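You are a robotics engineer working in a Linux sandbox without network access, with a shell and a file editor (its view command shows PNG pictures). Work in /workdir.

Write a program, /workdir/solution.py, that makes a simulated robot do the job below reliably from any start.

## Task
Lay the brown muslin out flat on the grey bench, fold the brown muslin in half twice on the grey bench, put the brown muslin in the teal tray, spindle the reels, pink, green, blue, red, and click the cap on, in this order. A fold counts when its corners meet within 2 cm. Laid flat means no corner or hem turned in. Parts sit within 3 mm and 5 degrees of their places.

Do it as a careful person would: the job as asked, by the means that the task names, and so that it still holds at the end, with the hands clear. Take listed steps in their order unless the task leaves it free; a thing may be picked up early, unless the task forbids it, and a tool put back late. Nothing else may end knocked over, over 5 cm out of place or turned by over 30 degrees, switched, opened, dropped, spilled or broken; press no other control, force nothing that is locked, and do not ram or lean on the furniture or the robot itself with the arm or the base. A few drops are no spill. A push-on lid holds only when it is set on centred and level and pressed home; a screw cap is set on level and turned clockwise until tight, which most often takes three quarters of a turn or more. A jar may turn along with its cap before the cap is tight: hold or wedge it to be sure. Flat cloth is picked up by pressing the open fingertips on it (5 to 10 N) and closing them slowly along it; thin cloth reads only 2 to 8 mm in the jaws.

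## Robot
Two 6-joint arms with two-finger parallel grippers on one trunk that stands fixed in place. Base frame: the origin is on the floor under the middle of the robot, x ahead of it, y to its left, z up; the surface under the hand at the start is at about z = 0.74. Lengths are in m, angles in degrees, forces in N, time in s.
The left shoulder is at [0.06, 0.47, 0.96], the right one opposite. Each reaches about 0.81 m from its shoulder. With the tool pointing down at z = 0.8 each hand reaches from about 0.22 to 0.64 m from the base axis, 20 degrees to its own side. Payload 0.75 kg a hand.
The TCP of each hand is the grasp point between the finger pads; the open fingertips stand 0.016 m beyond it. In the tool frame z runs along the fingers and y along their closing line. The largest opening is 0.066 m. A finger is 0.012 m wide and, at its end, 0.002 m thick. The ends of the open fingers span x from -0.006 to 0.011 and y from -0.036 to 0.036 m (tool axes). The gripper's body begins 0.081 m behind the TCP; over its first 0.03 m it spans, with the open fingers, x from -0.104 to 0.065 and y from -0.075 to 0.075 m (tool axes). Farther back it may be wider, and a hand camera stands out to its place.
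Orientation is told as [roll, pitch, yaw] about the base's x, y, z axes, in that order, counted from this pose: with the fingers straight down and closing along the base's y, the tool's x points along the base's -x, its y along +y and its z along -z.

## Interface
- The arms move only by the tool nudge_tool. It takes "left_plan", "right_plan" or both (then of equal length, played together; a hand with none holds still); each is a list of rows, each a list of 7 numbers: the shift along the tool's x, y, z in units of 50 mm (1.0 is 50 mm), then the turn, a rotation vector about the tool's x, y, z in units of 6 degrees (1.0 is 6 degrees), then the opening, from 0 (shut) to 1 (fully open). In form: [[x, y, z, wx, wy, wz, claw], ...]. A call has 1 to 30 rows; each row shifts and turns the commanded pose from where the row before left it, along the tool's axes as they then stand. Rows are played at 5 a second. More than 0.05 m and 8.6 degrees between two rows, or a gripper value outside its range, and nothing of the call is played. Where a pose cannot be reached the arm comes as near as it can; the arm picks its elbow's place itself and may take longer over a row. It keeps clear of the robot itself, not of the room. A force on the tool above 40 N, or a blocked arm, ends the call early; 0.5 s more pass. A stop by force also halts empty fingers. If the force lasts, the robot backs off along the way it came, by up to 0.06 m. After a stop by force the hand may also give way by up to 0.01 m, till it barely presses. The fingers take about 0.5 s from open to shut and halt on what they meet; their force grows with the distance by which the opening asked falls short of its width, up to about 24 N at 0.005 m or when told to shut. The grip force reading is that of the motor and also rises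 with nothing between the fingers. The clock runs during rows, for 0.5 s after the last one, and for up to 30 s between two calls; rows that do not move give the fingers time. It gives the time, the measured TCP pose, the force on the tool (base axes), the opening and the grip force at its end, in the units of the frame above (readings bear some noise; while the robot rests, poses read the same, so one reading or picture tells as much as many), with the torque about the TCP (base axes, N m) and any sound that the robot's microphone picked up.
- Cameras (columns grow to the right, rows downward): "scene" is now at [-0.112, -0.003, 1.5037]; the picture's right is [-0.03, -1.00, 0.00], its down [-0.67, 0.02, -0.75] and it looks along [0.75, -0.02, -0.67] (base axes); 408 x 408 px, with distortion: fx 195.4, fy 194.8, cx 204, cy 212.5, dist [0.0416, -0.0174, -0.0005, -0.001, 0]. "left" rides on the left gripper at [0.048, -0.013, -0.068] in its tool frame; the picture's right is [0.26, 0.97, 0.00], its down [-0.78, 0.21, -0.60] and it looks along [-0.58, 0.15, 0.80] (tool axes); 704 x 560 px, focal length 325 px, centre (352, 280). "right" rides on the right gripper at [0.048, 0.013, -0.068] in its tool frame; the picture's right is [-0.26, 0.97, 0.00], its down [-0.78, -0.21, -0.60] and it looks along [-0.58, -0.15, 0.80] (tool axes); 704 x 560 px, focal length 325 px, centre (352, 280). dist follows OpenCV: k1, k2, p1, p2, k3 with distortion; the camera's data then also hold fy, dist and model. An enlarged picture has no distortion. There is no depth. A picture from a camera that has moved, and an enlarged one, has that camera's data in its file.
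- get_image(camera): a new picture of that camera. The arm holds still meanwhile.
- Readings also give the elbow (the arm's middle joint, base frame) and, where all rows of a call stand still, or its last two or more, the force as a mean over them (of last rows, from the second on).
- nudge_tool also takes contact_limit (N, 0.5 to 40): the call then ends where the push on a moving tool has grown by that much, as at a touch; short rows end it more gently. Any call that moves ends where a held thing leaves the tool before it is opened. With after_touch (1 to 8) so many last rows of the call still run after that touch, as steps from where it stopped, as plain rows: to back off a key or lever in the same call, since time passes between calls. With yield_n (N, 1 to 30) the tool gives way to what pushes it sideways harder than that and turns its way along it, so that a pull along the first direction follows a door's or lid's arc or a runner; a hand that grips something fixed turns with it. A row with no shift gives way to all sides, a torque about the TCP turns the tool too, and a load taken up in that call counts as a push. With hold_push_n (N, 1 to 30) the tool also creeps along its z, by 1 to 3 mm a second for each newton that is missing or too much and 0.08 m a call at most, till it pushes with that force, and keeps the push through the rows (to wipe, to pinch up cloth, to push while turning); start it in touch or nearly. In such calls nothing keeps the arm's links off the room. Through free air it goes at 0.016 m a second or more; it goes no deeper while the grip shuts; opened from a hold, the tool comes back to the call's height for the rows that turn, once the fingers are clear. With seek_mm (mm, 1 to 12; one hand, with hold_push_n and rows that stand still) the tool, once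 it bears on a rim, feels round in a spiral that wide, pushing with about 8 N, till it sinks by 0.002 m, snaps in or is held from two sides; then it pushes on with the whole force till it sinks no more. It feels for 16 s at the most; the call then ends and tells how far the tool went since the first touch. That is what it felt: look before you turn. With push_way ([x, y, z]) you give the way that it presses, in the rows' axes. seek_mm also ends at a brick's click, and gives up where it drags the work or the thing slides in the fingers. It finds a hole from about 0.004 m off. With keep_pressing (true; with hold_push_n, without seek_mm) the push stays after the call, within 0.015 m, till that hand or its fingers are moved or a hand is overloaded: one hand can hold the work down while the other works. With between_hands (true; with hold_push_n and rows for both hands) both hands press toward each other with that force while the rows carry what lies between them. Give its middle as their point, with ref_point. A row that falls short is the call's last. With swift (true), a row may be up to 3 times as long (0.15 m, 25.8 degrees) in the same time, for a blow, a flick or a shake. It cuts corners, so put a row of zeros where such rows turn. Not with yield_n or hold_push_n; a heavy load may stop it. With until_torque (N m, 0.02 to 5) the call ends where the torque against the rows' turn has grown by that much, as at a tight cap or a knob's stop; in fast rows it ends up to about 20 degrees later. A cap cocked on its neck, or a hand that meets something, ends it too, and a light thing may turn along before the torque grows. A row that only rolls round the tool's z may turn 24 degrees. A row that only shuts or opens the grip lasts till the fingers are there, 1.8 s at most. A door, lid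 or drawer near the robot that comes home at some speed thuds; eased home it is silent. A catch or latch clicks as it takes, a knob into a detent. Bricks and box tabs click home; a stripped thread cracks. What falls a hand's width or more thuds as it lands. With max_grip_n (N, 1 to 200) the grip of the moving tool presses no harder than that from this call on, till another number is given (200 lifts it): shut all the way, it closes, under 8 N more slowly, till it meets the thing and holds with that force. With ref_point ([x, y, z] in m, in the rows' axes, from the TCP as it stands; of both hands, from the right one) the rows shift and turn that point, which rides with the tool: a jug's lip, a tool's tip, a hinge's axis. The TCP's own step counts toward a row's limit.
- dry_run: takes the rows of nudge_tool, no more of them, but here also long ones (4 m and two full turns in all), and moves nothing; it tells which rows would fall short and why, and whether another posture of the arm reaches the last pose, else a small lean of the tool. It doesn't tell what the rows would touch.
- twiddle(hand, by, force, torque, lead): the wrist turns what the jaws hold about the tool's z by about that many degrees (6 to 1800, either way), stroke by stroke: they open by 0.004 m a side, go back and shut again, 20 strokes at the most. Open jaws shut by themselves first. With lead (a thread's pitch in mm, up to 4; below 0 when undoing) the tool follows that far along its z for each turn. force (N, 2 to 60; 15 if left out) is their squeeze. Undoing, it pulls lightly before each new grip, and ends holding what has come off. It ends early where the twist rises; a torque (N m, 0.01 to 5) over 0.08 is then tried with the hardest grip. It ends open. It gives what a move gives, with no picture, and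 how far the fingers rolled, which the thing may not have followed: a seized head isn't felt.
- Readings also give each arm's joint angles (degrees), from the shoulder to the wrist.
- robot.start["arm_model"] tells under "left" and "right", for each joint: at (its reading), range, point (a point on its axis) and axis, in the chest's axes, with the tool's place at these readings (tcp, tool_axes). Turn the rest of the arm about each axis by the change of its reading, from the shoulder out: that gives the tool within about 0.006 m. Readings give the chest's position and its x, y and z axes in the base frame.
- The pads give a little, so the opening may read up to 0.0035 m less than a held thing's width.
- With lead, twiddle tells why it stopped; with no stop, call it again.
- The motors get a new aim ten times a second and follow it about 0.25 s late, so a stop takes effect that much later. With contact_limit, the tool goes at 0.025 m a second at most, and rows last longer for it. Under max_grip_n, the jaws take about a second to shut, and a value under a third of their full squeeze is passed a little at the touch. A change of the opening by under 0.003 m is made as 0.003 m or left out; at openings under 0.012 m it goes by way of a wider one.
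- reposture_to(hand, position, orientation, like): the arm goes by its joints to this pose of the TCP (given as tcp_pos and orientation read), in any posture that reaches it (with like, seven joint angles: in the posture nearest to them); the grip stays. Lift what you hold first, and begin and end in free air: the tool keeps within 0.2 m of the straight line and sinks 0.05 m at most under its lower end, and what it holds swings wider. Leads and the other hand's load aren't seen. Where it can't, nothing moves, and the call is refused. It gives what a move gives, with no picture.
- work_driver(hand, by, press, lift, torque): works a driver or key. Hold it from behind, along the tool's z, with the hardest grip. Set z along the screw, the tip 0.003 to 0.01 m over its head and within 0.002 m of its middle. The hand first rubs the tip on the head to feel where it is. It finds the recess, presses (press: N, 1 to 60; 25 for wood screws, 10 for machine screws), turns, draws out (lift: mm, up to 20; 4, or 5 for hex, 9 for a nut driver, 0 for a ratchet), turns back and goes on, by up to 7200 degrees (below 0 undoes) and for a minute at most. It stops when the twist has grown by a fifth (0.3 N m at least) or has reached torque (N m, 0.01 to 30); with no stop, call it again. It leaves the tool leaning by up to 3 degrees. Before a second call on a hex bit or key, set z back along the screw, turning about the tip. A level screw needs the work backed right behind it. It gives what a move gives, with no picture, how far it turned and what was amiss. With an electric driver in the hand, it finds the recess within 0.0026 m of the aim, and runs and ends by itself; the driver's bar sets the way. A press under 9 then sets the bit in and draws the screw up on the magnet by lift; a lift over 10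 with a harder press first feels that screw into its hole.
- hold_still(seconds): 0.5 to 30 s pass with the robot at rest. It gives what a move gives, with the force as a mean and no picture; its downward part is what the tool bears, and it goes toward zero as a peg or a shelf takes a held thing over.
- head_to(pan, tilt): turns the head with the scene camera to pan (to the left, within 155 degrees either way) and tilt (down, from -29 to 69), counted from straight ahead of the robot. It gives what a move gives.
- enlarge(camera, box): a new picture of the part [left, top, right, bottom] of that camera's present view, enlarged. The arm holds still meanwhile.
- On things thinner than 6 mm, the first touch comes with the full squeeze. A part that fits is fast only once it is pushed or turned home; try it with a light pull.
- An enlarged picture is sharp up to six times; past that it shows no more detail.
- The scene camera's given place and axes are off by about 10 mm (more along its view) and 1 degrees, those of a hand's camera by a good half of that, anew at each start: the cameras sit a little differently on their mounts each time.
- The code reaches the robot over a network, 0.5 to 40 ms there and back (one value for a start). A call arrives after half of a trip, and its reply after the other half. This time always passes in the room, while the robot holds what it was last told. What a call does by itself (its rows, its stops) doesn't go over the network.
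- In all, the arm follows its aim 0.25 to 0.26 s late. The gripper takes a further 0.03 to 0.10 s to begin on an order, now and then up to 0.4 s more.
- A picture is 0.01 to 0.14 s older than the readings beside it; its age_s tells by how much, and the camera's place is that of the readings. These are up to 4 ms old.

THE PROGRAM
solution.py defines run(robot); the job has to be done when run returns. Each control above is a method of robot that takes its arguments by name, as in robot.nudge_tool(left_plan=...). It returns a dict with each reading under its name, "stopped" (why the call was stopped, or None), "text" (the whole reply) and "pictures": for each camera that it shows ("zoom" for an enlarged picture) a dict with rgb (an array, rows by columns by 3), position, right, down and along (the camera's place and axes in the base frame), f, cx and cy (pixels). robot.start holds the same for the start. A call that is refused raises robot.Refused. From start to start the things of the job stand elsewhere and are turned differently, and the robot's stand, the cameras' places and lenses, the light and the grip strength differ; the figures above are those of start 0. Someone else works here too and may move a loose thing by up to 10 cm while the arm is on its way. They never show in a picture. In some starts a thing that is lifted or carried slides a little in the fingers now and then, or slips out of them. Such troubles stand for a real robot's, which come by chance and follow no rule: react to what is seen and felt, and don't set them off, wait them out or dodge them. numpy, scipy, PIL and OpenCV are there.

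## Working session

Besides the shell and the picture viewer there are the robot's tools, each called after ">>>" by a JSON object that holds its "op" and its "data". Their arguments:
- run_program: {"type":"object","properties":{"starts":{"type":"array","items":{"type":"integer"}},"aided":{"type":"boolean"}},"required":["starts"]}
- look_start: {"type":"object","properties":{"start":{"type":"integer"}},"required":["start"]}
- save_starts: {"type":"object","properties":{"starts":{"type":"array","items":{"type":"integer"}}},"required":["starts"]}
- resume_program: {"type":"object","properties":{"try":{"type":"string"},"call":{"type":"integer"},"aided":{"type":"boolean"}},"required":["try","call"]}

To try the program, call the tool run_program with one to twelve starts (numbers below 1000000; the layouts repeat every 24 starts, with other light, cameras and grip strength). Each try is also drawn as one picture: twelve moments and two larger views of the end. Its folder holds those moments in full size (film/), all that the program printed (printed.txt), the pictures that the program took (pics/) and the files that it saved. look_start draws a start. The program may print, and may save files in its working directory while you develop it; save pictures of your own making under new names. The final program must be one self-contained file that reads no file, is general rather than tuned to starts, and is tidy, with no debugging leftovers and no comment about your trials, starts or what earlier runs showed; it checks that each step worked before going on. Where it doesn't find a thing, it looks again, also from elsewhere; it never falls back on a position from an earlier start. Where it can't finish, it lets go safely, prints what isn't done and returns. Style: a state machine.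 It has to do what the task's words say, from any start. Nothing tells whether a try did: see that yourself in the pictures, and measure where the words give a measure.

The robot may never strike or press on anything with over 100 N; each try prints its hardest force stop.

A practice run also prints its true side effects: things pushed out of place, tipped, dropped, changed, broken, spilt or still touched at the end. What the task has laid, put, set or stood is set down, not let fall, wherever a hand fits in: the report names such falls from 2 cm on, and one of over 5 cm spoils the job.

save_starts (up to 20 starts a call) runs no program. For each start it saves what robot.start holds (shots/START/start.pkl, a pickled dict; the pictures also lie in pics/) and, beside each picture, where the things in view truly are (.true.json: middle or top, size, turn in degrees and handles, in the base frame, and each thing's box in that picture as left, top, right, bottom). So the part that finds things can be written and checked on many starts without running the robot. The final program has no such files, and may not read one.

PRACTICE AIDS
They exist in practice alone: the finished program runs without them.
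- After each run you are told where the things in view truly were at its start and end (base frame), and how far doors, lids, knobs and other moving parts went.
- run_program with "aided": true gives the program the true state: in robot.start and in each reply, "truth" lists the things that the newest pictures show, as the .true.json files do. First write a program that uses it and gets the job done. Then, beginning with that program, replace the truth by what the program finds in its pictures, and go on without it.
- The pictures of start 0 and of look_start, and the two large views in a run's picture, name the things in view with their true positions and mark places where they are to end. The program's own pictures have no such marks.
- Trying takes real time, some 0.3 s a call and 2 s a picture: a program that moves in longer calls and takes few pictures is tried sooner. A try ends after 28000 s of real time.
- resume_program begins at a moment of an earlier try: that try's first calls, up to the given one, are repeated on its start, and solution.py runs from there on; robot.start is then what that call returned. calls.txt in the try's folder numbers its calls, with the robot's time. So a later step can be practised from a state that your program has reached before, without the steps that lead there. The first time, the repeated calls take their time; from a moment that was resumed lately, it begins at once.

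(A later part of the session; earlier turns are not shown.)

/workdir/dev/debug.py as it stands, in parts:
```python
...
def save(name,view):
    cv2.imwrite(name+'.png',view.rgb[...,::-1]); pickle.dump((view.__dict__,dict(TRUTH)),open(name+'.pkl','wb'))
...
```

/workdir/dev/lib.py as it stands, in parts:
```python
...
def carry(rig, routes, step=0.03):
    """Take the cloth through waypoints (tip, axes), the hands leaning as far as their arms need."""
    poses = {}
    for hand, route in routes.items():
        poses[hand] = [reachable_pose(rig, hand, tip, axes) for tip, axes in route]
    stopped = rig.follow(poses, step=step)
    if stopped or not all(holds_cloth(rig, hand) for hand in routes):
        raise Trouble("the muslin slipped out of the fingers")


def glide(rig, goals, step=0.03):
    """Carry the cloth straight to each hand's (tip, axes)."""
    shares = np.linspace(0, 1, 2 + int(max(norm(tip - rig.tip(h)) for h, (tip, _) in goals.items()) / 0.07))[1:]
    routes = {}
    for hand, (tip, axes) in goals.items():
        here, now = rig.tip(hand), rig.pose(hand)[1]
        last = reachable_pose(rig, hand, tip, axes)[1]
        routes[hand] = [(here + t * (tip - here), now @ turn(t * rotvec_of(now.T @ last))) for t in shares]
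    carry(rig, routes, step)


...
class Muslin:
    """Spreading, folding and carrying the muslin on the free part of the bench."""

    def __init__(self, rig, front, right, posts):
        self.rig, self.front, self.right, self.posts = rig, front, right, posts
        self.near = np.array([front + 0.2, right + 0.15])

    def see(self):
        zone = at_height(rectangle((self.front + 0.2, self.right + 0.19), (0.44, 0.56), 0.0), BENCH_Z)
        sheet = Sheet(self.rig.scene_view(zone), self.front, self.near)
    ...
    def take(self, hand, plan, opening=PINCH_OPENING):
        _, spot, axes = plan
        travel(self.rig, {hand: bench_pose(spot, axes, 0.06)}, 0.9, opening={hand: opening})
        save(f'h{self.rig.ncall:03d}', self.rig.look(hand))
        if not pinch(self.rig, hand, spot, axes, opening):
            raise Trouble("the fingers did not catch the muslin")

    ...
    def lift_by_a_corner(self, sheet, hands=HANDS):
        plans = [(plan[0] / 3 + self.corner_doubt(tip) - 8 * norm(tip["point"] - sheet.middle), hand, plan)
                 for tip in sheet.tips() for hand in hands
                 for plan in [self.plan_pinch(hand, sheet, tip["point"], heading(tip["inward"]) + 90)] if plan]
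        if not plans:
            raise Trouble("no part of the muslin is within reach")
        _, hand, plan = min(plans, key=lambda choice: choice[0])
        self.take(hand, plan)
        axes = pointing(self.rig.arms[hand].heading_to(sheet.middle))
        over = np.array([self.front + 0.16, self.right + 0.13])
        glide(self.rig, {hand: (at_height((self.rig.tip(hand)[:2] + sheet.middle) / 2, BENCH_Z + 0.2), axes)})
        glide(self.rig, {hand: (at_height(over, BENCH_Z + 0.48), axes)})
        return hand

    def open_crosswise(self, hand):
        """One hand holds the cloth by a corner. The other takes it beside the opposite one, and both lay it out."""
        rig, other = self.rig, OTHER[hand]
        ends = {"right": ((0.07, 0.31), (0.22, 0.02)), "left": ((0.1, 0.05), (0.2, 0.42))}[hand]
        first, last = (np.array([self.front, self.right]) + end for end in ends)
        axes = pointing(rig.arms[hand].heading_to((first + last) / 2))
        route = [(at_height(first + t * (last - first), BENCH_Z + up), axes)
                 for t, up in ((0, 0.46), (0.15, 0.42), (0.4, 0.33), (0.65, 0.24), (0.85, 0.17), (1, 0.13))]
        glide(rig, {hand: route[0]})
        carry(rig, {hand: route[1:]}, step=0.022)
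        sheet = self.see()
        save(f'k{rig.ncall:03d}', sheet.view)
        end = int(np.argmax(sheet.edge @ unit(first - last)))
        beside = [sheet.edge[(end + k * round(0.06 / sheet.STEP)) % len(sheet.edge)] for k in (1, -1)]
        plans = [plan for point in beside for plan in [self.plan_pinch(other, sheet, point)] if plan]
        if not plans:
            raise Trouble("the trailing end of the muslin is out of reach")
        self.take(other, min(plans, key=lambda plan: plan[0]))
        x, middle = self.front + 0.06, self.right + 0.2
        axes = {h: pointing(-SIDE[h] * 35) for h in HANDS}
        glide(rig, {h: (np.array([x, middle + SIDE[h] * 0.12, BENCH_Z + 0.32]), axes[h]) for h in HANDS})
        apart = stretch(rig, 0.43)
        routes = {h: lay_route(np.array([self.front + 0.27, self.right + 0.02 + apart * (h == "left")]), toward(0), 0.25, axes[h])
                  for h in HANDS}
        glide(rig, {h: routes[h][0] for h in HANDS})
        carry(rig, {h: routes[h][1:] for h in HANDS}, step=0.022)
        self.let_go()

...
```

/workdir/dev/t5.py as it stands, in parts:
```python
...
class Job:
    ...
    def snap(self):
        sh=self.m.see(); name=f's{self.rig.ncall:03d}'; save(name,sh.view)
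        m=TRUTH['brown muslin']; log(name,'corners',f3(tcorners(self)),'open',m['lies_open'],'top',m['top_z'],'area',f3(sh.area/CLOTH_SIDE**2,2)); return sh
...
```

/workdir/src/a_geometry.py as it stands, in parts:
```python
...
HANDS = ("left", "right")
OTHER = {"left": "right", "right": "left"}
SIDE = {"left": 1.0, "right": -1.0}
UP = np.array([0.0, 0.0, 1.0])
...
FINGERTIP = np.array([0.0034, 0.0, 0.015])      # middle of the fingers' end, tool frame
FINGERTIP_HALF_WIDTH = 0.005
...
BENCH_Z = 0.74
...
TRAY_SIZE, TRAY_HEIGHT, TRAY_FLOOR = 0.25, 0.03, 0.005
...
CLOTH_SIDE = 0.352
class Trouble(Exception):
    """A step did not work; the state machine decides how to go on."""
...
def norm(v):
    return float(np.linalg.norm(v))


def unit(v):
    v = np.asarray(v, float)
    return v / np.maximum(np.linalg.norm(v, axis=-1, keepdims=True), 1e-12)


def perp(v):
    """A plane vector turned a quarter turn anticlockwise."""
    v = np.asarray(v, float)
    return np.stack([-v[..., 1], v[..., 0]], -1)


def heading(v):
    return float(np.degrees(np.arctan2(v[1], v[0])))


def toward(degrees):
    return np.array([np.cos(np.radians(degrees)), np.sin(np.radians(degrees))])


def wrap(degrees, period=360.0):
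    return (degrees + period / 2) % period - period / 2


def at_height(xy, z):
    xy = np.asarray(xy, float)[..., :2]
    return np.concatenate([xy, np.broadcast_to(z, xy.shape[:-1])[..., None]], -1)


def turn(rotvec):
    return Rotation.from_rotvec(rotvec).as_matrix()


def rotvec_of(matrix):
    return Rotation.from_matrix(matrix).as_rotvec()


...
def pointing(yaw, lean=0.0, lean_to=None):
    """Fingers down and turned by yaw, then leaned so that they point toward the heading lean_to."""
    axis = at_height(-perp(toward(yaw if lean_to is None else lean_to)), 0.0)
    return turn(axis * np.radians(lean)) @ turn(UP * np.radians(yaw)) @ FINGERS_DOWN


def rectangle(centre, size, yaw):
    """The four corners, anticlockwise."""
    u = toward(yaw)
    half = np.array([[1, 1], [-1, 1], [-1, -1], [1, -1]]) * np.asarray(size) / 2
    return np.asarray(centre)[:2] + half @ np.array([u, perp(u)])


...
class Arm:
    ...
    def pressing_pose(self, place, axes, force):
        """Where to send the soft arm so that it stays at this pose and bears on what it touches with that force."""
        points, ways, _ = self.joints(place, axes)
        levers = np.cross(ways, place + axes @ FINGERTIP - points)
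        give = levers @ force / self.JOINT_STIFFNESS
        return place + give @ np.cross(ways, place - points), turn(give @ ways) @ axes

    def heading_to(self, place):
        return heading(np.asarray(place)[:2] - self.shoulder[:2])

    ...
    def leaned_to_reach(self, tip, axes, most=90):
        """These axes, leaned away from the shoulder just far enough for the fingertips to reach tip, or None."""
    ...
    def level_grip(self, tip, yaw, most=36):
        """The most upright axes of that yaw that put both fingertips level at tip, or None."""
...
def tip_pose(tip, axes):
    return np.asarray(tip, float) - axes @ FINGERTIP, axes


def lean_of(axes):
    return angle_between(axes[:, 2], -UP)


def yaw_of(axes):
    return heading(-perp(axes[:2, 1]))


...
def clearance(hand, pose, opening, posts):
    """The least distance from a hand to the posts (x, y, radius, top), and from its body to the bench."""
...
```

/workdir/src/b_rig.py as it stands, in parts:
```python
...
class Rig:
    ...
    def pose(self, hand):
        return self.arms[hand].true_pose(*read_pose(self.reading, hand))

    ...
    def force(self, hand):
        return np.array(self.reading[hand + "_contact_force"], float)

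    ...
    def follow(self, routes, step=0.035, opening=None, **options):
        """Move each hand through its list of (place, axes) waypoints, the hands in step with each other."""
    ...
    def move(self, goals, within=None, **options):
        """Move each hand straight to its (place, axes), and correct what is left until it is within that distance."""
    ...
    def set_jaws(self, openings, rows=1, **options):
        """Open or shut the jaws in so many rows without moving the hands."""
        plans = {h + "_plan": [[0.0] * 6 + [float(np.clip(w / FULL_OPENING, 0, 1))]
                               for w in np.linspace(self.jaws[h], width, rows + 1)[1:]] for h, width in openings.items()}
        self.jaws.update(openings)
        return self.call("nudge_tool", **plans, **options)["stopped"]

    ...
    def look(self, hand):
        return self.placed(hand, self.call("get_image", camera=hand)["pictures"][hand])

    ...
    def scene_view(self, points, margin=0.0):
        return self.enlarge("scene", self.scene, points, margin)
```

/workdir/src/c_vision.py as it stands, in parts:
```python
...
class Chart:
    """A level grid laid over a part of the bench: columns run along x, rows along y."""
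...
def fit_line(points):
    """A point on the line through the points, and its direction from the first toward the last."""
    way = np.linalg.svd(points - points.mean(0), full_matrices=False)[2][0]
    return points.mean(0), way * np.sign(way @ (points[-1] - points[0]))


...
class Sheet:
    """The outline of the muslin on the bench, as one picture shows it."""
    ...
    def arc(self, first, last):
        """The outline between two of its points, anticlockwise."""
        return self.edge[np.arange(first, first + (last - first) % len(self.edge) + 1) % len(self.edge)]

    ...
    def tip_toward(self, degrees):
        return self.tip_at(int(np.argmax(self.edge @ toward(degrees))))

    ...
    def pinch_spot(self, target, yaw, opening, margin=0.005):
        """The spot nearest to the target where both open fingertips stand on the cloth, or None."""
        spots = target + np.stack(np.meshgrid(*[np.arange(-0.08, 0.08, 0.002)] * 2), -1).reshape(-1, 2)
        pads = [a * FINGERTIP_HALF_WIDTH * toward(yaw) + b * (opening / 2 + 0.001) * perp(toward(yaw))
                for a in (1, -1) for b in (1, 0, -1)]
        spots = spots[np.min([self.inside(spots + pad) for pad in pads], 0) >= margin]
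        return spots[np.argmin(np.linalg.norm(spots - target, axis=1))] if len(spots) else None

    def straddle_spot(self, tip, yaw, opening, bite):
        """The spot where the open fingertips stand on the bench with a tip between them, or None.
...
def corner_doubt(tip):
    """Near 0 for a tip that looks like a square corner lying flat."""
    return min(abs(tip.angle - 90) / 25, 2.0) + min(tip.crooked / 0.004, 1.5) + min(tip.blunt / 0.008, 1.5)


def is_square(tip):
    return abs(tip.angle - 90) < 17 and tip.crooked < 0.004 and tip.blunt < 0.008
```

View /workdir/view/a.png

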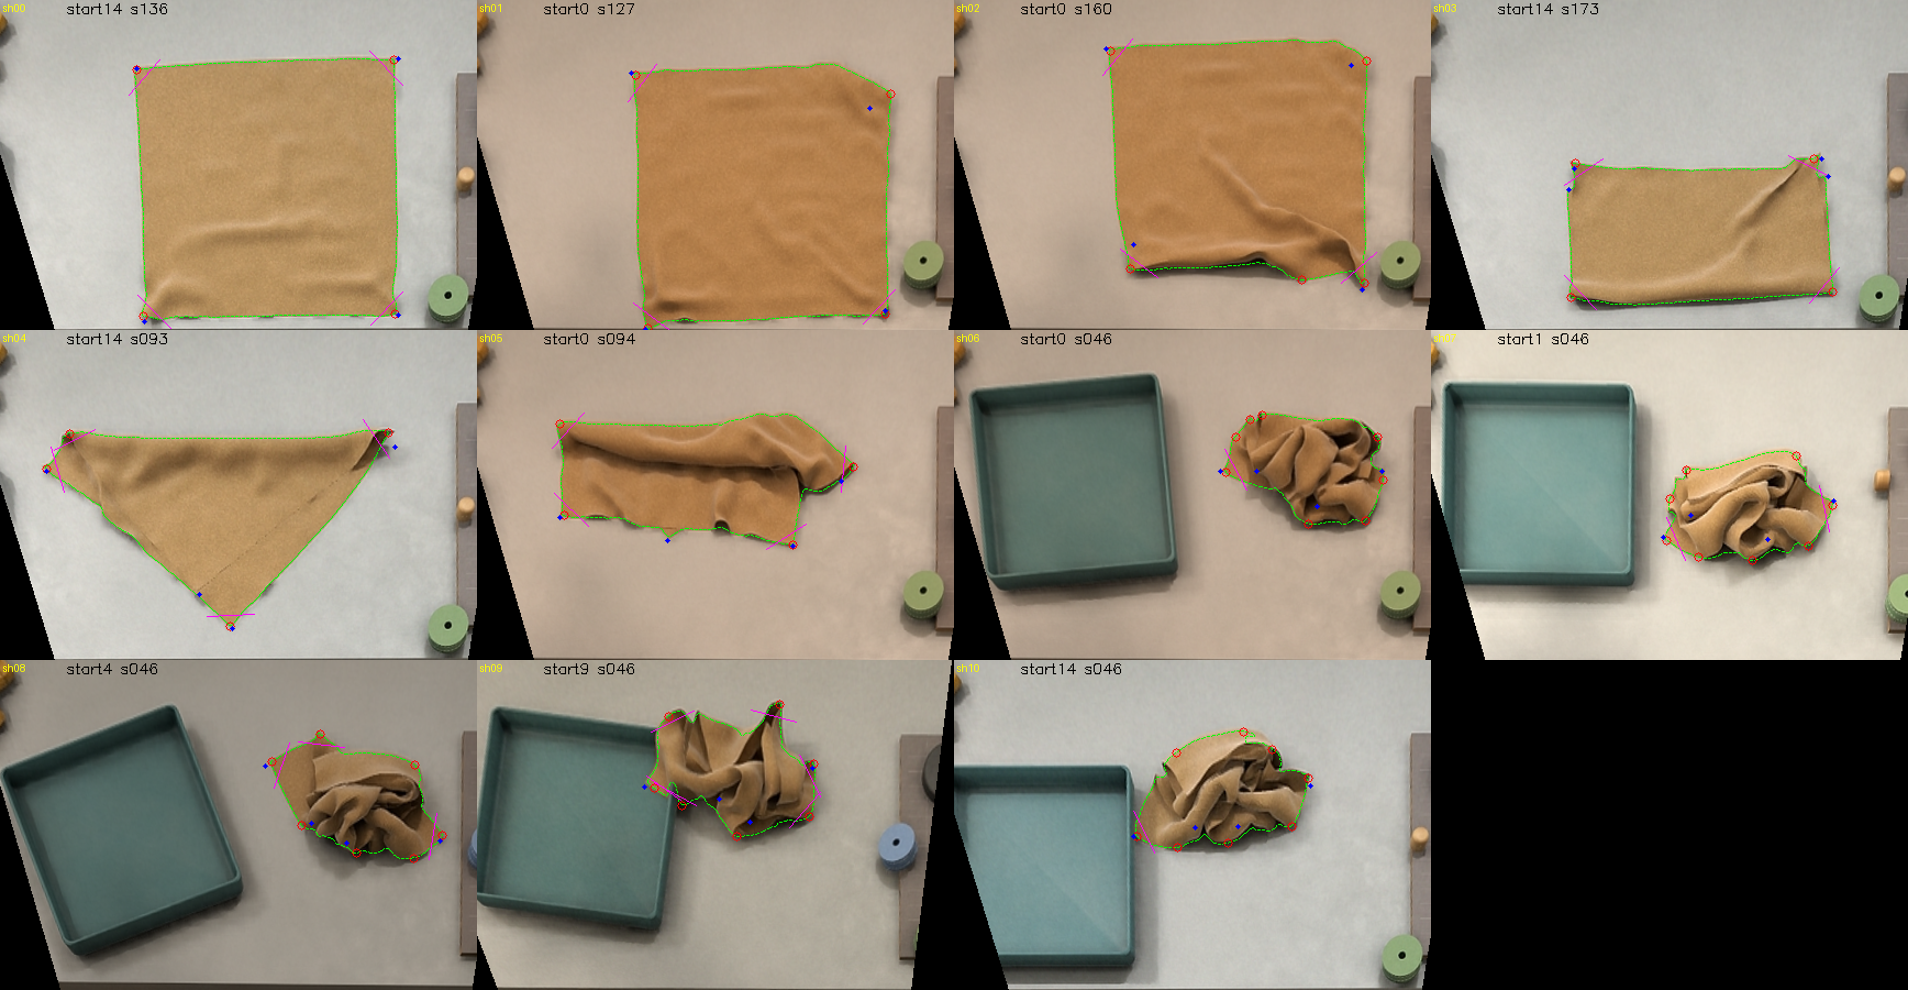

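```bash
cd /workdir && cat > src/e_handling.py <<'E'


# ---------------------------------------------------------------- moves that several steps share

PARKED = {"left": (np.array([0.31, 0.50, 1.04]), pointing(0)), "right": (np.array([0.36, -0.42, 1.02]), pointing(0))}


def reachable_pose(rig, hand, tip, axes):
    """The pose with the fingertips at tip, leaned from these axes as far as the arm needs, its body clear of the bench."""
    leaned = rig.arms[hand].leaned_to_reach(np.asarray(tip, float), axes)
    if leaned is None:
        raise Trouble(f"the {hand} hand cannot reach {np.round(tip, 2)}")
    place, _ = tip_pose(tip, leaned)
    return place + UP * max(0.008 - clearance(hand, (place, leaned), 0.0, ()), 0.0), leaned


def travel(rig, goals, height, **options):
    """Go up to that height, across, and down to the goals."""
    routes = {}
    for hand, (place, axes) in goals.items():
        here, now = rig.pose(hand)
        routes[hand] = [reachable_pose(rig, hand, at_height(p + a @ FINGERTIP, max(height, (p + a @ FINGERTIP)[2])), a)
                        for p, a in ((here, now), (place, axes))] + [(place, axes)]
    stopped = rig.follow(routes, **options)
    if stopped or any(norm(rig.pose(hand)[0] - place) > 0.025 for hand, (place, _) in goals.items()):
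        raise Trouble(f"a hand did not get to its goal ({stopped or 'fell short'})")


def park(rig, hands=HANDS):
    away = [h for h in hands if norm(rig.pose(h)[0] - PARKED[h][0]) > 0.03]
    if away:
        travel(rig, {h: PARKED[h] for h in away}, 0.93, step=0.045)


def pushing_down(rig, hand, force):
    return {"hold_push_n": force, "push_way": [float(x) for x in -rig.pose(hand)[1][2]]}


def slide_tray(rig, tray, goals):
    """Take the tray by its left wall and slide it through the goals (x, y, yaw)."""
    def grip(pose, z):
        outward = perp(toward(pose[2]))
        return tip_pose(at_height(pose[:2] + outward * (TRAY_SIZE / 2 - 0.003), z), pointing(pose[2]))

    low = BENCH_Z + 0.017
    travel(rig, {"left": grip(tray, low + 0.035)}, 0.88, opening={"left": 0.028})
    rig.move({"left": grip(tray, low + 0.03)}, within=0.002)
    stopped = rig.move({"left": grip(tray, low)}, step=0.015)
    rig.set_jaws({"left": 0.0}, rows=2)
    log('  tray gripped', st(rig, 'left'))  #D
    held = not stopped and 0.002 < rig.opening("left") < 0.009
    if held:
        rig.follow({"left": [grip(goal, low) for goal in goals]}, step=0.018)
        rig.move({"left": grip(goals[-1], low)}, step=0.015)
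    rig.set_jaws({"left": 0.022})
    place, axes = rig.pose("left")
    rig.move({"left": (place + 0.06 * UP, axes)})
    if not held:
        raise Trouble("the fingers missed the tray's wall")
E
cat > src/g_muslin.py <<'E'


# ---------------------------------------------------------------- the muslin

Grip = namedtuple("Grip", "cost target spot axes straddles")

STRADDLE_OPENING, STRADDLE_PRESS, BITE = 0.064, 5.0, 0.017
PINCH_OPENING, PINCH_PRESS = 0.032, 7.0
HEM_SPAN = 0.316        # between the fingertips, when they hold a hem taut by its corners
FOLD_LIFT, FOLD_DRAG = 0.2, 0.215       # held at that height, the cloth ends that far ahead
SPRING = 0.063          # folded over and let go, a corner springs that far past the fingertips
# Distance still to go and height of a hand that lays a hanging cloth out behind it, in cloth lengths.
LAY_ROUTE = ((1.15, 1.06), (1.15, 0.92), (0.8, 0.85), (0.57, 0.64), (0.36, 0.43), (0.18, 0.22), (0.06, 0.1), (0.0, 0.055))
# Share of the way and height of a hand that folds the cloth over and draws it taut.
FOLD_ROUTE = ((0.2, 0.14), (0.45, 0.08), (0.7, 0.04), (0.88, 0.026), (1.0, 0.02))


def bench_pose(spot, axes, rise=0.0):
    """The pose with the fingertips that far above the spot."""
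    return tip_pose(at_height(spot, BENCH_Z + 0.002 + rise + FINGERTIP_HALF_WIDTH * abs(axes[2, 0])), axes)


class Muslin:
    """Spreading, folding and carrying the muslin on the free part of the bench."""

    def __init__(self, rig, front, right, posts):
        self.rig, self.front, self.right, self.posts = rig, front, right, posts
        self.place = np.array([front + 0.032, max(right + 0.02, -0.04)])    # of the near right corner, laid flat
        self.near = np.array([front + 0.2, right + 0.15])
        self.laid_by_hem = False
        self.chance = np.random.default_rng(0)

    # -- looking

    def see(self):
        zone = at_height(rectangle((self.front + 0.21, self.right + 0.2), (0.46, 0.6), 0.0), BENCH_Z)
        sheet = Sheet(self.rig.scene_view(zone), Chart((self.front - 0.002, -0.45), (0.95, 0.7), 0.0015), self.near, 0.004)
        self.near = sheet.middle
        snap(self.rig, sheet)  #D
        return sheet

    def see_close(self, hand, spot):
        low = np.maximum(spot - 0.075, [self.front, -np.inf])
        view = self.rig.look(hand)
        save(f'h{self.rig.ncall:03d}', view)  #D
        return Sheet(view, Chart(low, spot + 0.075, 0.0007), spot, 0.0006)

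    @staticmethod
    def is_flat(sheet):
        tips = sheet.corners()
        sides = [norm(a.corner - b.corner) for a, b in zip(tips, tips[1:] + tips[:1])]
        return all(map(is_square, tips)) and min(sides) > CLOTH_SIDE - 0.017 and sheet.share > 0.94

    def lies_ready(self, sheet):
        """Whether the cloth lies flat, and where both hands can fold it."""
        right, _, _, left = (tip.corner for tip in sheet.corners())
        return (self.is_flat(sheet) and abs(right[1] - self.place[1]) < 0.04 and abs(heading(left - right) - 90) < 8
                and self.front + 0.017 < min(left[0], right[0]) < self.front + 0.1)

    # -- taking hold

    def fits(self, hand, spot, axes, opening):
        fingers = spot + np.outer((1, -1), opening / 2 * axes[:2, 1])
        return (fingers[:, 0].min() > self.front + 0.002 and fingers[:, 1].min() > self.right - 0.065
                and clearance(hand, bench_pose(spot, axes), opening, self.posts) > 0.006)

    def plan_grip(self, hand, sheet, target, tip=None):
        """The best way for that hand to take the cloth at the target, or None; across the tip, if there is one."""
        arm, options = self.rig.arms[hand], []
        ahead = arm.heading_to(target)
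        for yaw in ahead + np.arange(-110, 111, 10):
            askew = abs(wrap(yaw - heading(tip.inward), 180)) if tip else 0.0
            strain = askew / 40 + abs(yaw - ahead) / 150
            spot = sheet.straddle_spot(tip, yaw, STRADDLE_OPENING, BITE) if tip and askew < 35 else None
            if spot is not None:
                options.append((strain, yaw, spot, True))
            spot = sheet.pinch_spot(target, yaw, PINCH_OPENING)
            if spot is not None:
                options.append((strain + 100 * norm(spot - target), yaw, spot, False))
        best = None
        for cost, yaw, spot, straddles in sorted(options, key=lambda option: option[0]):
            if best and cost >= best.cost:
                break
            axes = arm.level_grip(at_height(spot, BENCH_Z), yaw)
            if axes is not None and self.fits(hand, spot, axes, STRADDLE_OPENING if straddles else PINCH_OPENING):
                grip = Grip(cost + (lean_of(axes) / 25) ** 2, target, spot, axes, straddles)
                best = grip if best is None or grip.cost < best.cost else best
        return best

    def corner_grip(self, hand, tip, lean=0.0):
        """The grip straight across a square corner, leaning at least that far."""
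        arm = self.rig.arms[hand]
        spot = tip.corner + BITE * tip.inward
        yaw = arm.heading_to(spot) + wrap(heading(tip.inward) - arm.heading_to(spot), 180)
        axes = arm.level_grip(at_height(spot, BENCH_Z), yaw)
        if axes is None:
            raise Trouble(f"a corner is out of the {hand} hand's reach")
        return Grip(0.0, tip.point, spot, pointing(yaw, max(lean, lean_of(axes))), True)

    def hover(self, grips):
        travel(self.rig, {h: bench_pose(g.spot, g.axes, 0.05) for h, g in grips.items()}, 0.88,
               opening={h: STRADDLE_OPENING for h in grips}, step=0.045)

    def aim(self, hand, grip, bite, exactly):
        """The grip as the hand's own camera sees it from just above."""
        sheet, yaw = self.see_close(hand, grip.spot), yaw_of(grip.axes)
        tips = [tip for tip in sheet.tips(0.024) if grip.straddles and norm(tip.point - grip.target) < 0.03]
        for tip in sorted(tips, key=lambda tip: norm(tip.point - grip.target)):
            spot = sheet.straddle_spot(tip, yaw, STRADDLE_OPENING, bite)
            if spot is not None and self.fits(hand, spot, grip.axes, STRADDLE_OPENING):
                return grip._replace(target=tip.point, spot=spot)
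        spot = None if exactly else sheet.pinch_spot(grip.spot, yaw, PINCH_OPENING)
        if spot is None or norm(spot - grip.spot) > 0.035 or not self.fits(hand, spot, grip.axes, PINCH_OPENING):
            raise Trouble("the muslin is not where it was seen")
        return grip._replace(spot=spot, straddles=False)

    def holds(self, hand):
        return self.rig.jaws[hand] == 0 and self.rig.opening(hand) > 0.0005

    def take(self, hand, grip, bite=BITE, exactly=False):
        """From just above, press the open fingertips down and shut them slowly; gives the grip as it was made."""
        rig = self.rig
        for _ in range(3):
            grip = self.aim(hand, grip, bite, exactly)
            opening, press = (STRADDLE_OPENING, STRADDLE_PRESS) if grip.straddles else (PINCH_OPENING, PINCH_PRESS)
            down = bench_pose(grip.spot, grip.axes)
            rig.move({hand: bench_pose(grip.spot, grip.axes, 0.015)}, within=0.002, opening={hand: opening})
            if norm(rig.pose(hand)[0] - down[0]) > 0.025:
                raise Trouble("a hand did not get down to the muslin")
            rig.follow({hand: [down, rig.arms[hand].pressing_pose(*down, -0.7 * press * UP)]}, step=0.008, pressing=True)
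            rig.set_jaws({hand: opening}, rows=2, **pushing_down(rig, hand, press))
            log('  pressed', grip.straddles, f3(grip.spot), 'yaw', round(yaw_of(grip.axes)), st(rig, hand))  #D
            if rig.set_jaws({hand: 0.0}, rows=8, **pushing_down(rig, hand, press)):
                rig.set_jaws({hand: 0.0})
            rig.follow({hand: [down, bench_pose(grip.spot, grip.axes, 0.015)]}, step=0.012)
            log('  shut', st(rig, hand))  #D
            if self.holds(hand):
                return grip
            rig.move({hand: bench_pose(grip.spot, grip.axes, 0.05)}, opening={hand: STRADDLE_OPENING})
        raise Trouble("the fingers did not catch the muslin")

    # -- carrying

    def carry(self, routes, step=0.03):
        """Take the cloth through waypoints (tip, axes), the hands leaning as far as their arms need."""
        rig = self.rig
        poses = {h: [reachable_pose(rig, h, tip, axes) for tip, axes in route] for h, route in routes.items()}
        if rig.follow(poses, step=step) or not all(self.holds(hand) for hand in routes):
            raise Trouble("the muslin slipped out of the fingers")

    def glide(self, goals, step=0.035):
        """Carry the cloth straight to each hand's (tip, axes)."""
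        rig, routes = self.rig, {}
        shares = np.linspace(0, 1, 2 + int(max(norm(tip - rig.tip(h)) for h, (tip, _) in goals.items()) / 0.07))[1:]
        for hand, (tip, axes) in goals.items():
            here, now, last = rig.tip(hand), rig.pose(hand)[1], reachable_pose(rig, hand, tip, axes)[1]
            routes[hand] = [(here + t * (tip - here), now @ turn(t * rotvec_of(now.T @ last))) for t in shares]
        self.carry(routes, step)

    def stretch(self, most):
        """Move the hands apart until the cloth holds them back; tells how far apart they keep it taut."""
        rig, gain = self.rig, 0.016
        while True:
            apart = rig.tip("left") - rig.tip("right")
            if norm(apart) > most - 0.008:
                return min(norm(apart), most)
            self.carry({h: [(rig.tip(h) + SIDE[h] * 0.008 * unit(apart), rig.pose(h)[1])] for h in HANDS})
            gain, last = norm(rig.tip("left") - rig.tip("right")) - norm(apart), gain
            log('   stretch', f3(norm(apart) + gain), f3(gain), f3(rig.force('right')[1] - rig.force('left')[1], 1))  #D
            if gain + last < 0.02:
                return norm(apart) - 0.004

    def lay(self, ends, axes, way, length, room=1.15):
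        """Lay the hanging cloth out behind the hands as they go that way to their ends, over room lengths at most."""
        routes = {h: [(at_height(end - min(back, room) * length * way, end[2] + up * length), axes[h]) for back, up in LAY_ROUTE]
                  for h, end in ends.items() for end in [np.asarray(end)]} if False else {
            h: [(end + at_height(-min(back, room) * length * way, up * length), axes[h]) for back, up in LAY_ROUTE]
            for h, end in ends.items()}
        self.glide({h: route[0] for h, route in routes.items()})
        self.carry({h: route[1:] for h, route in routes.items()}, step=0.022)

    def release(self, hands):
        """Open the hands where they are and take them away."""
        rig = self.rig
        rig.set_jaws({h: 0.04 for h in hands}, rows=2)
        rig.follow({h: [reachable_pose(rig, h, rig.tip(h) + 0.05 * UP, rig.pose(h)[1])] for h in hands}, step=0.02)
        park(rig)

    def put_down(self):
        """Lower whatever the hands still hold of the cloth onto the free part of the bench, and let go."""
        rig = self.rig
        holding = [h for h in HANDS if self.holds(h)]
        if holding:
            inward = np.mean([np.clip(rig.tip(h)[:2], self.place + 0.08, self.place + (0.16, 0.2)) - rig.tip(h)[:2]
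                              for h in holding], 0) * (len(holding) == 1 or np.array([1, 0]))
            rig.follow({h: [reachable_pose(rig, h, at_height(rig.tip(h)[:2] + inward, z), pointing(yaw_of(rig.pose(h)[1])))
                            for z in (rig.tip(h)[2], BENCH_Z + 0.04)] for h in holding})
            self.release(holding)

    # -- spreading

    def open_further(self, sheet):
        """One step toward flat: lay the cloth out by a hem if one shows, else open it crosswise."""
        hem = self.plan_hem(sheet) if sheet.share > (0.7 if self.laid_by_hem else 0.3) else None
        self.laid_by_hem = False
        if hem:
            self.lay_by_hem(sheet, *hem)
            self.laid_by_hem = True
        else:
            self.open_crosswise(self.lift_by_a_corner(sheet))

    def lift_by_a_corner(self, sheet):
        choices = [(grip.cost / 3 + corner_doubt(tip) / 2 - 25 * norm(tip.point - sheet.middle) + self.chance.random(), hand, grip)
                   for tip in sheet.tips() for hand in HANDS for grip in [self.plan_grip(hand, sheet, tip.point, tip)] if grip]
        if not choices:
            raise Trouble("no part of the muslin is within reach")
        _, hand, grip = min(choices, key=lambda choice: choice[0])
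        self.hover({hand: grip})
        self.take(hand, grip)
        axes = pointing(self.rig.arms[hand].heading_to(sheet.middle))
        self.glide({hand: (at_height((self.rig.tip(hand)[:2] + sheet.middle) / 2, BENCH_Z + 0.2), axes)})
        self.glide({hand: (at_height(self.place + (0.1, 0.11), BENCH_Z + 0.47), axes)})
        return hand

    def open_crosswise(self, hand):
        """One hand holds the cloth by a corner. The other takes it beside the opposite one, and both lay it out."""
        rig, other = self.rig, OTHER[hand]
        first, last = ((self.front + 0.08, 0.21), (self.front + 0.2, self.right + 0.02)) if hand == "right" else (
            (self.front + 0.1, self.right + 0.05), (self.front + 0.2, self.right + 0.42))
        first, last = np.array(first), np.array(last)
        axes = pointing(rig.arms[hand].heading_to((first + last) / 2))
        route = [(at_height(first + t * (last - first), BENCH_Z + up), axes)
                 for t, up in ((0, 0.46), (0.15, 0.42), (0.4, 0.33), (0.65, 0.24), (0.85, 0.17), (1, 0.13))]
        self.glide({hand: route[0]})
        self.carry({hand: route[1:]}, step=0.025)
        sheet = self.see()
        end = sheet.tip_toward(heading(first - last)).index
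        beside = [sheet.edge[(end + k * round(0.06 / sheet.STEP)) % len(sheet.edge)] for k in (1, -1)]
        grips = [grip for point in beside for grip in [self.plan_grip(other, sheet, point)] if grip]
        if not grips:
            raise Trouble("the trailing end of the muslin is out of reach")
        grip = min(grips, key=lambda grip: grip.cost)
        self.hover({other: grip})
        self.take(other, grip)
        apart = np.clip(norm(rig.tip("left") - rig.tip("right")) - 0.02, 0.22, 0.4)
        axes = {h: pointing(-SIDE[h] * 35) for h in HANDS}
        self.glide({h: (np.array([self.front + 0.08, self.right + 0.22 + SIDE[h] * apart / 2, BENCH_Z + 0.3]), axes[h])
                    for h in HANDS})
        apart = self.stretch(0.43)
        self.lay({h: np.array([self.front + 0.29, self.right + 0.02 + apart * (h == "left"), BENCH_Z]) for h in HANDS},
                 axes, toward(0), 0.24)
        self.release(HANDS)

    def plan_hem(self, sheet):
        """Both hands' tips and grips for the pair of tips that looks most like the ends of a hem, or None."""
        choices, grips = [], {}
        for a, b in itertools.permutations(sheet.tips(), 2):
            length = norm(b.point - a.point)
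            bow = np.abs((sheet.arc(a.index, b.index) - a.point) @ perp(unit(b.point - a.point))).max()
            if 0.26 < length < 0.365 and bow < 0.04:
                tips = dict(zip(("right", "left"), sorted((a, b), key=lambda tip: tip.point[1])))
                for hand, tip in tips.items():
                    if (hand, tip.index) not in grips:
                        grips[hand, tip.index] = self.plan_grip(hand, sheet, tip.point, tip)
                pair = {hand: grips[hand, tip.index] for hand, tip in tips.items()}
                if all(pair.values()):
                    doubt = abs(length - 0.338) / 0.02 + bow / 0.012 + corner_doubt(a) + corner_doubt(b)
                    choices.append((doubt + sum(grip.cost for grip in pair.values()) / 4 + self.chance.random(), tips, pair))
                log('  hem', f3(a.point), f3(b.point), f3(choices[-1][0], 1) if all(pair.values()) else None)  #D
        return min(choices, key=lambda choice: choice[0])[1:] if choices else None

    def lay_by_hem(self, sheet, tips, grips):
        """Lift the cloth by the ends of a hem and lay it out, so that its good corners come to lie near the robot."""
        rig, hem = self.rig, tips["left"].point - tips["right"].point
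        self.hover(grips)
        grips = {h: self.take(h, grips[h]) for h in HANDS}
        held_well = (sheet.share > 0.7 and norm(tips["left"].corner - tips["right"].corner) > CLOTH_SIDE - 0.02
                     and all(is_square(tips[h]) and grips[h].straddles for h in HANDS)
                     and (sheet.middle - tips["right"].point) @ toward(0) > 0.1 and abs(heading(hem) - 90) < 35)
        inset = np.mean([abs((g.spot - tips["right"].point) @ perp(unit(hem))) for g in grips.values()])
        length = CLOTH_SIDE - 0.007 - np.clip(inset, 0.01, 0.04)
        axes = {h: pointing(np.clip(wrap(yaw_of(g.axes) + 90 - heading(hem)), -70, 70)) for h, g in grips.items()}
        span = grips["left"].spot - grips["right"].spot
        apart, centre = min(norm(span) - 0.02, HEM_SPAN), grips["right"].spot + span / 2
        middle = self.place[1] + CLOTH_SIDE / 2 - 0.02 * (not held_well)
        self.glide({h: (at_height(centre + SIDE[h] * apart / 2 * unit(span) + 0.4 * (sheet.middle - centre), BENCH_Z + 0.15),
                        grips[h].axes) for h in HANDS})
        self.glide({h: (np.array([self.front + 0.17, middle + SIDE[h] * apart / 2, BENCH_Z + 0.37]), axes[h]) for h in HANDS})
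        apart = HEM_SPAN if held_well else self.stretch(HEM_SPAN)
        log('  lay', 'fine' if held_well else 'rough', f3(length), f3(apart))  #D
        x = self.place[0] + (CLOTH_SIDE - length - 0.005 if held_well else length)
        ends = {h: np.array([x, middle + SIDE[h] * apart / 2, BENCH_Z]) for h in HANDS}
        if not held_well:
            self.lay(ends, axes, toward(0), length, (x - self.front) / length)
            return self.release(HANDS)
        room = next((room for room in np.arange(1.15, 1.0, -0.025) if rig.arms["right"].leaned_to_reach(
            ends["right"] + length * np.array([room, 0, LAY_ROUTE[0][1]]), axes["right"], 78) is not None), 1.0)
        for _ in range(3):
            self.lay(ends, axes, toward(180), length, room)
            sheet = self.see()
            if all(is_square(sheet.tip_toward(way)) and sheet.tip_toward(way).corner[0] > x + length - 0.02 for way in (-45, 45)):
                break
        return self.release(HANDS)

    # -- folding

    def fold_over(self, grips, lifted, find_corners):
        """Lift an end of the cloth to those places, then lay it over so that it springs onto the corners found."""
        rig = self.rig
        self.hover(grips)
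        grips = {h: self.take(h, grip, exactly=True) for h, grip in grips.items()}
        self.glide({h: (at_height(lifted[h], BENCH_Z + FOLD_LIFT), grips[h].axes) for h in HANDS}, step=0.022)
        corners = find_corners(self.see())
        across = unit(corners["left"] - corners["right"])
        way = perp(across) * np.sign(perp(across) @ (corners["left"] - lifted["left"]))
        routes = {}
        for hand in HANDS:
            here, goal = rig.tip(hand)[:2], corners[hand] - SPRING * way - SIDE[hand] * 0.018 * across
            routes[hand] = [(at_height(here + t * (goal - here), BENCH_Z + up), grips[hand].axes) for t, up in FOLD_ROUTE]
        log('  lower corners', f3(corners['left']), f3(corners['right']), 'lifted', f3(rig.tip('left')), f3(rig.tip('right')))  #D
        self.carry(routes, step=0.018)
        log('  over', f3(rig.tip('left')), f3(rig.tip('right')))  #D
        [save(f'o{rig.ncall:03d}{h}', rig.look(h)) for h in HANDS]  #D
        self.see()  #D
        self.release(HANDS)
        return corners

    def fold_once(self, sheet):
        """Near hem onto far hem."""
        near_right, far_right, far_left, near_left = sheet.corners()
        length = norm(far_left.corner - far_right.corner)
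        middle = (near_left.corner[1] + near_right.corner[1]) / 2
        middle += np.clip(self.place[1] + CLOTH_SIDE / 2 - middle, -0.015, 0.015)
        lifted = {h: np.array([self.front - 0.012, middle + SIDE[h] * HEM_SPAN / 2]) for h in HANDS}

        def far_corners(sheet):
            left = self.corner_near(sheet, lifted["left"] + (FOLD_DRAG, 0.018))
            hem = sheet.arc(left.index - round(0.22 / sheet.STEP), left.index - round(0.02 / sheet.STEP))[::-1]
            hem = hem[np.abs(hem[:, 0] - left.corner[0]) < 0.035]
            return {"left": left.corner, "right": left.corner + length * fit_line(hem)[1]}

        return self.fold_over({"left": self.corner_grip("left", near_left), "right": self.corner_grip("right", near_right)},
                              lifted, far_corners)

    def fold_twice(self, sheet):
        """Right end onto left end: the left hand has the two corners, the right hand the end of the crease."""
        near_right, far_right, _, _ = sheet.corners()
        grips = {"left": self.corner_grip("left", far_right), "right": self.corner_grip("right", near_right, lean=30)}
        y = self.place[1] - 0.02
        lifted = {h: np.array([grip.spot[0] - SIDE[h] * 0.004, y]) for h, grip in grips.items()}
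        return self.fold_over(grips, lifted, lambda sheet: {
            h: self.corner_near(sheet, lifted[h] + (SIDE[h] * 0.018, FOLD_DRAG)).corner for h in HANDS})

    @staticmethod
    def corner_near(sheet, point):
        tip = min(sheet.tips(), key=lambda tip: norm(tip.point - point), default=None)
        if tip is None or norm(tip.point - point) > 0.06:
            raise Trouble("the corner to fold onto is not in sight")
        return tip

    def lay_in_tray(self, sheet, tray):
        """Take all four corners in one grip and lay the folded cloth in along the tray's diagonal."""
        rig, grip = self.rig, self.corner_grip("left", sheet.corners()[2])
        self.hover({"left": grip})
        self.take("left", grip, bite=0.021, exactly=True)
        way, length = toward(tray[2] + 45), 0.225
        axes = pointing(heading(way))
        self.glide({"left": (at_height((grip.spot + sheet.middle) / 2, BENCH_Z + 0.12), axes)}, step=0.025)
        self.glide({"left": (at_height(sheet.middle, BENCH_Z + 0.3), axes)}, step=0.025)
        end = at_height(tray[:2] + 0.102 * way, BENCH_Z + TRAY_FLOOR + 0.005)
        self.glide({"left": (end + at_height(-length * way, 0.29), axes)})
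        save(f'p{rig.ncall:03d}', rig.scene_view(rig.tip('left') - [0, 0, 0.12], 0.2))  #D
        self.lay({"left": end}, {"left": axes}, way, length, 1.0)
        self.release(["left"])
E
python - <<'E'
p='/workdir/src/g_muslin.py'; s=open(p).read()
a=s.index('        routes = {h: [(at_height(end - min(back'); b=s.index('        self.glide({h: route[0] for h, route in routes.items()})')
s=s[:a]+'''        routes = {h: [(end + at_height(-min(back, room) * length * way, up * length), axes[h]) for back, up in LAY_ROUTE]
                  for h, end in ends.items()}
'''+s[b:]
open(p,'w').write(s)
E
ls runs/014_start17; cat runs/014_start17/log.txt; ./m 2 500 runs/014_start17/pics/*
```

```text
calls.txt
film
film.png
log.txt
pics
printed.txt
solution.py
Traceback (most recent call last):
  File "solution.py", line 1265, in run
    try: getattr(job,s)()
         ~~~~~~~~~~~~~~^^
  File "solution.py", line 1227, in survey
    s.add('scene',rig.scene_view(mid['reels']+[0.04,0,0],0.2))
                  ~~~~~~~~~~~~~~^^^^^^^^^^^^^^^^^^^^^^^^^^^^^
  File "solution.py", line 413, in scene_view
    return self.enlarge("scene", self.scene, points, margin)
           ~~~~~~~~~~~~^^^^^^^^^^^^^^^^^^^^^^^^^^^^^^^^^^^^^
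  File "solution.py", line 410, in enlarge
    return self.placed(camera, self.call("enlarge", camera=camera, box=box)["pictures"]["zoom"])
                               ~~~~~~~~~^^^^^^^^^^^^^^^^^^^^^^^^^^^^^^^^^^^
  File "solution.py", line 1167, in _logged
    r=_call(self,control,**k); self.ncall=getattr(self,'ncall',0)+1
  File "solution.py", line 308, in call
    reply = getattr(self.robot, control)(**arguments)
Refused: NaN is not a number from 0 to 408
Traceback (most recent call last):
  File "/workdir/dev/mont.py", line 6, in <module>
    ims=[Image.open(f).convert('RGB') for f in fs]
         ~~~~~~~~~~^^^
PIL.UnidentifiedImageError: cannot identify image file 'runs/014_start17/pics/000_left.json'
```

View /workdir/view/a.png

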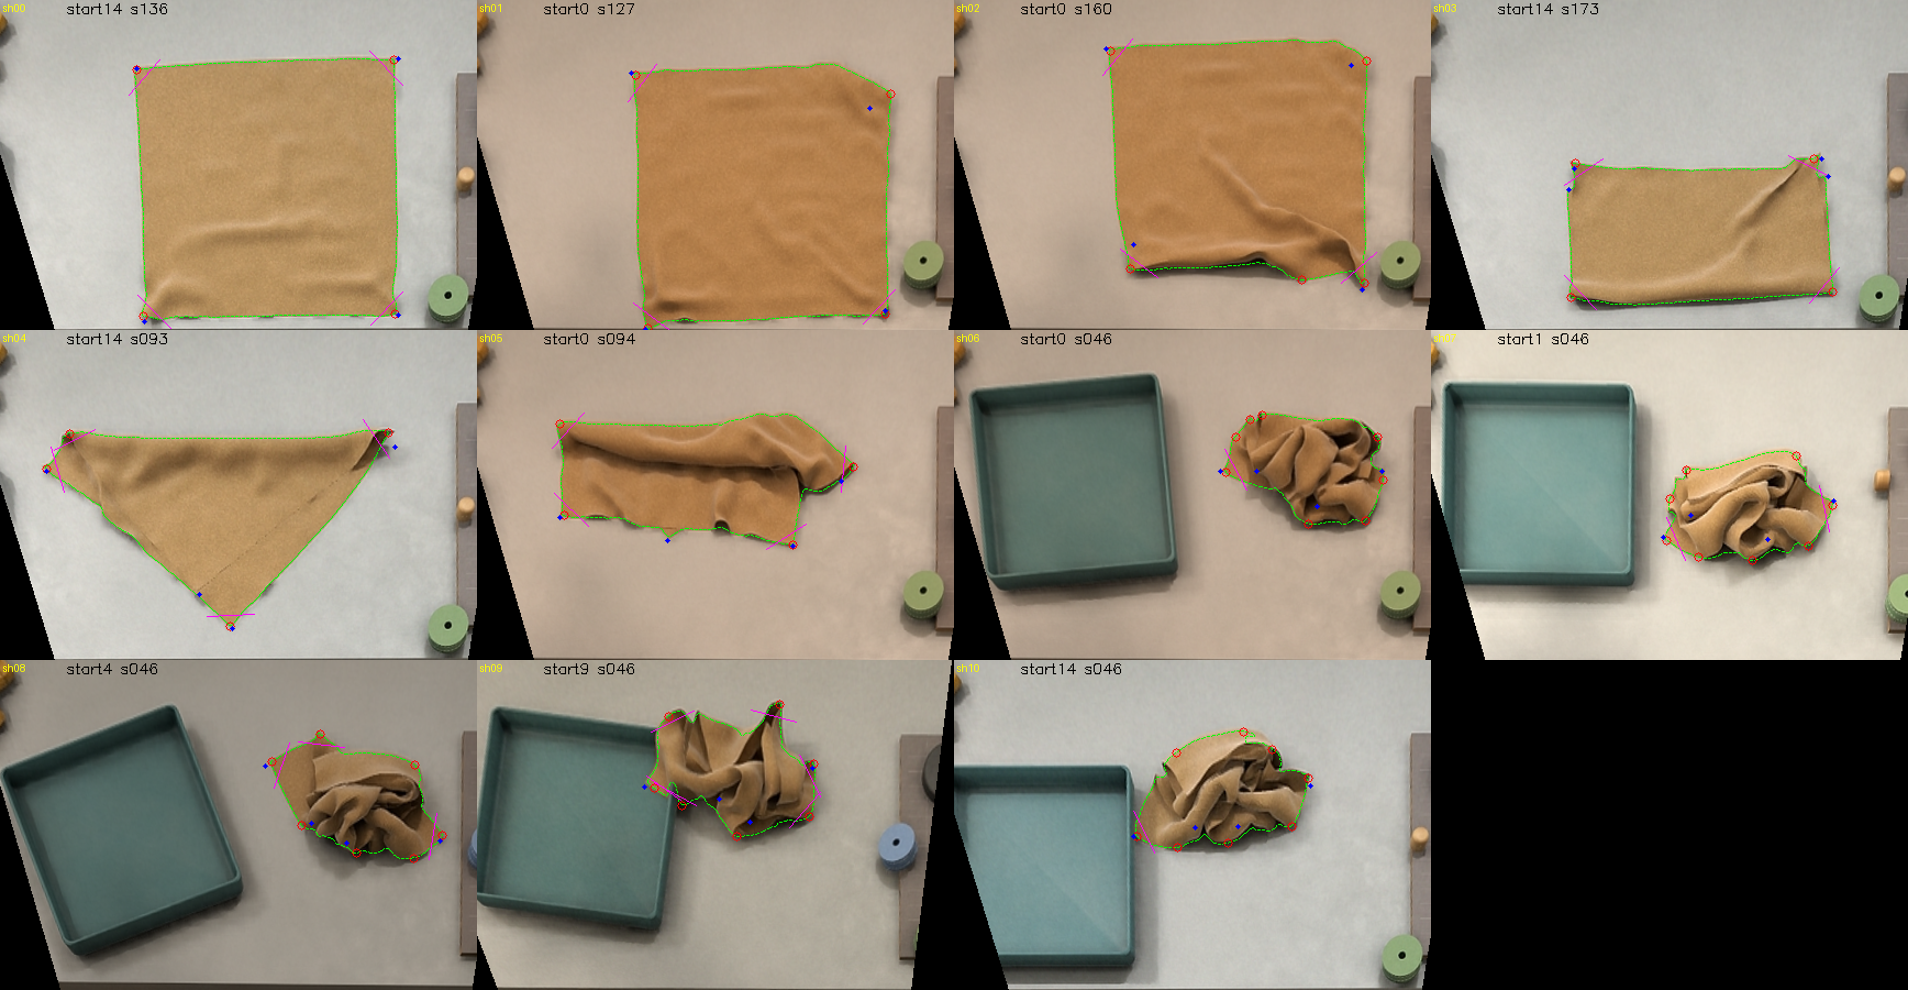

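```bash
cd /workdir && ls runs/014_start17/pics/; ./m 2 600 $(ls runs/014_start17/pics/*.png | tail -2)
```

```text
000_left.json
000_left.png
000_right.json
000_right.png
000_scene.json
000_scene.png
003_scene.json
003_scene.png
004_zoom.json
004_zoom.png
```

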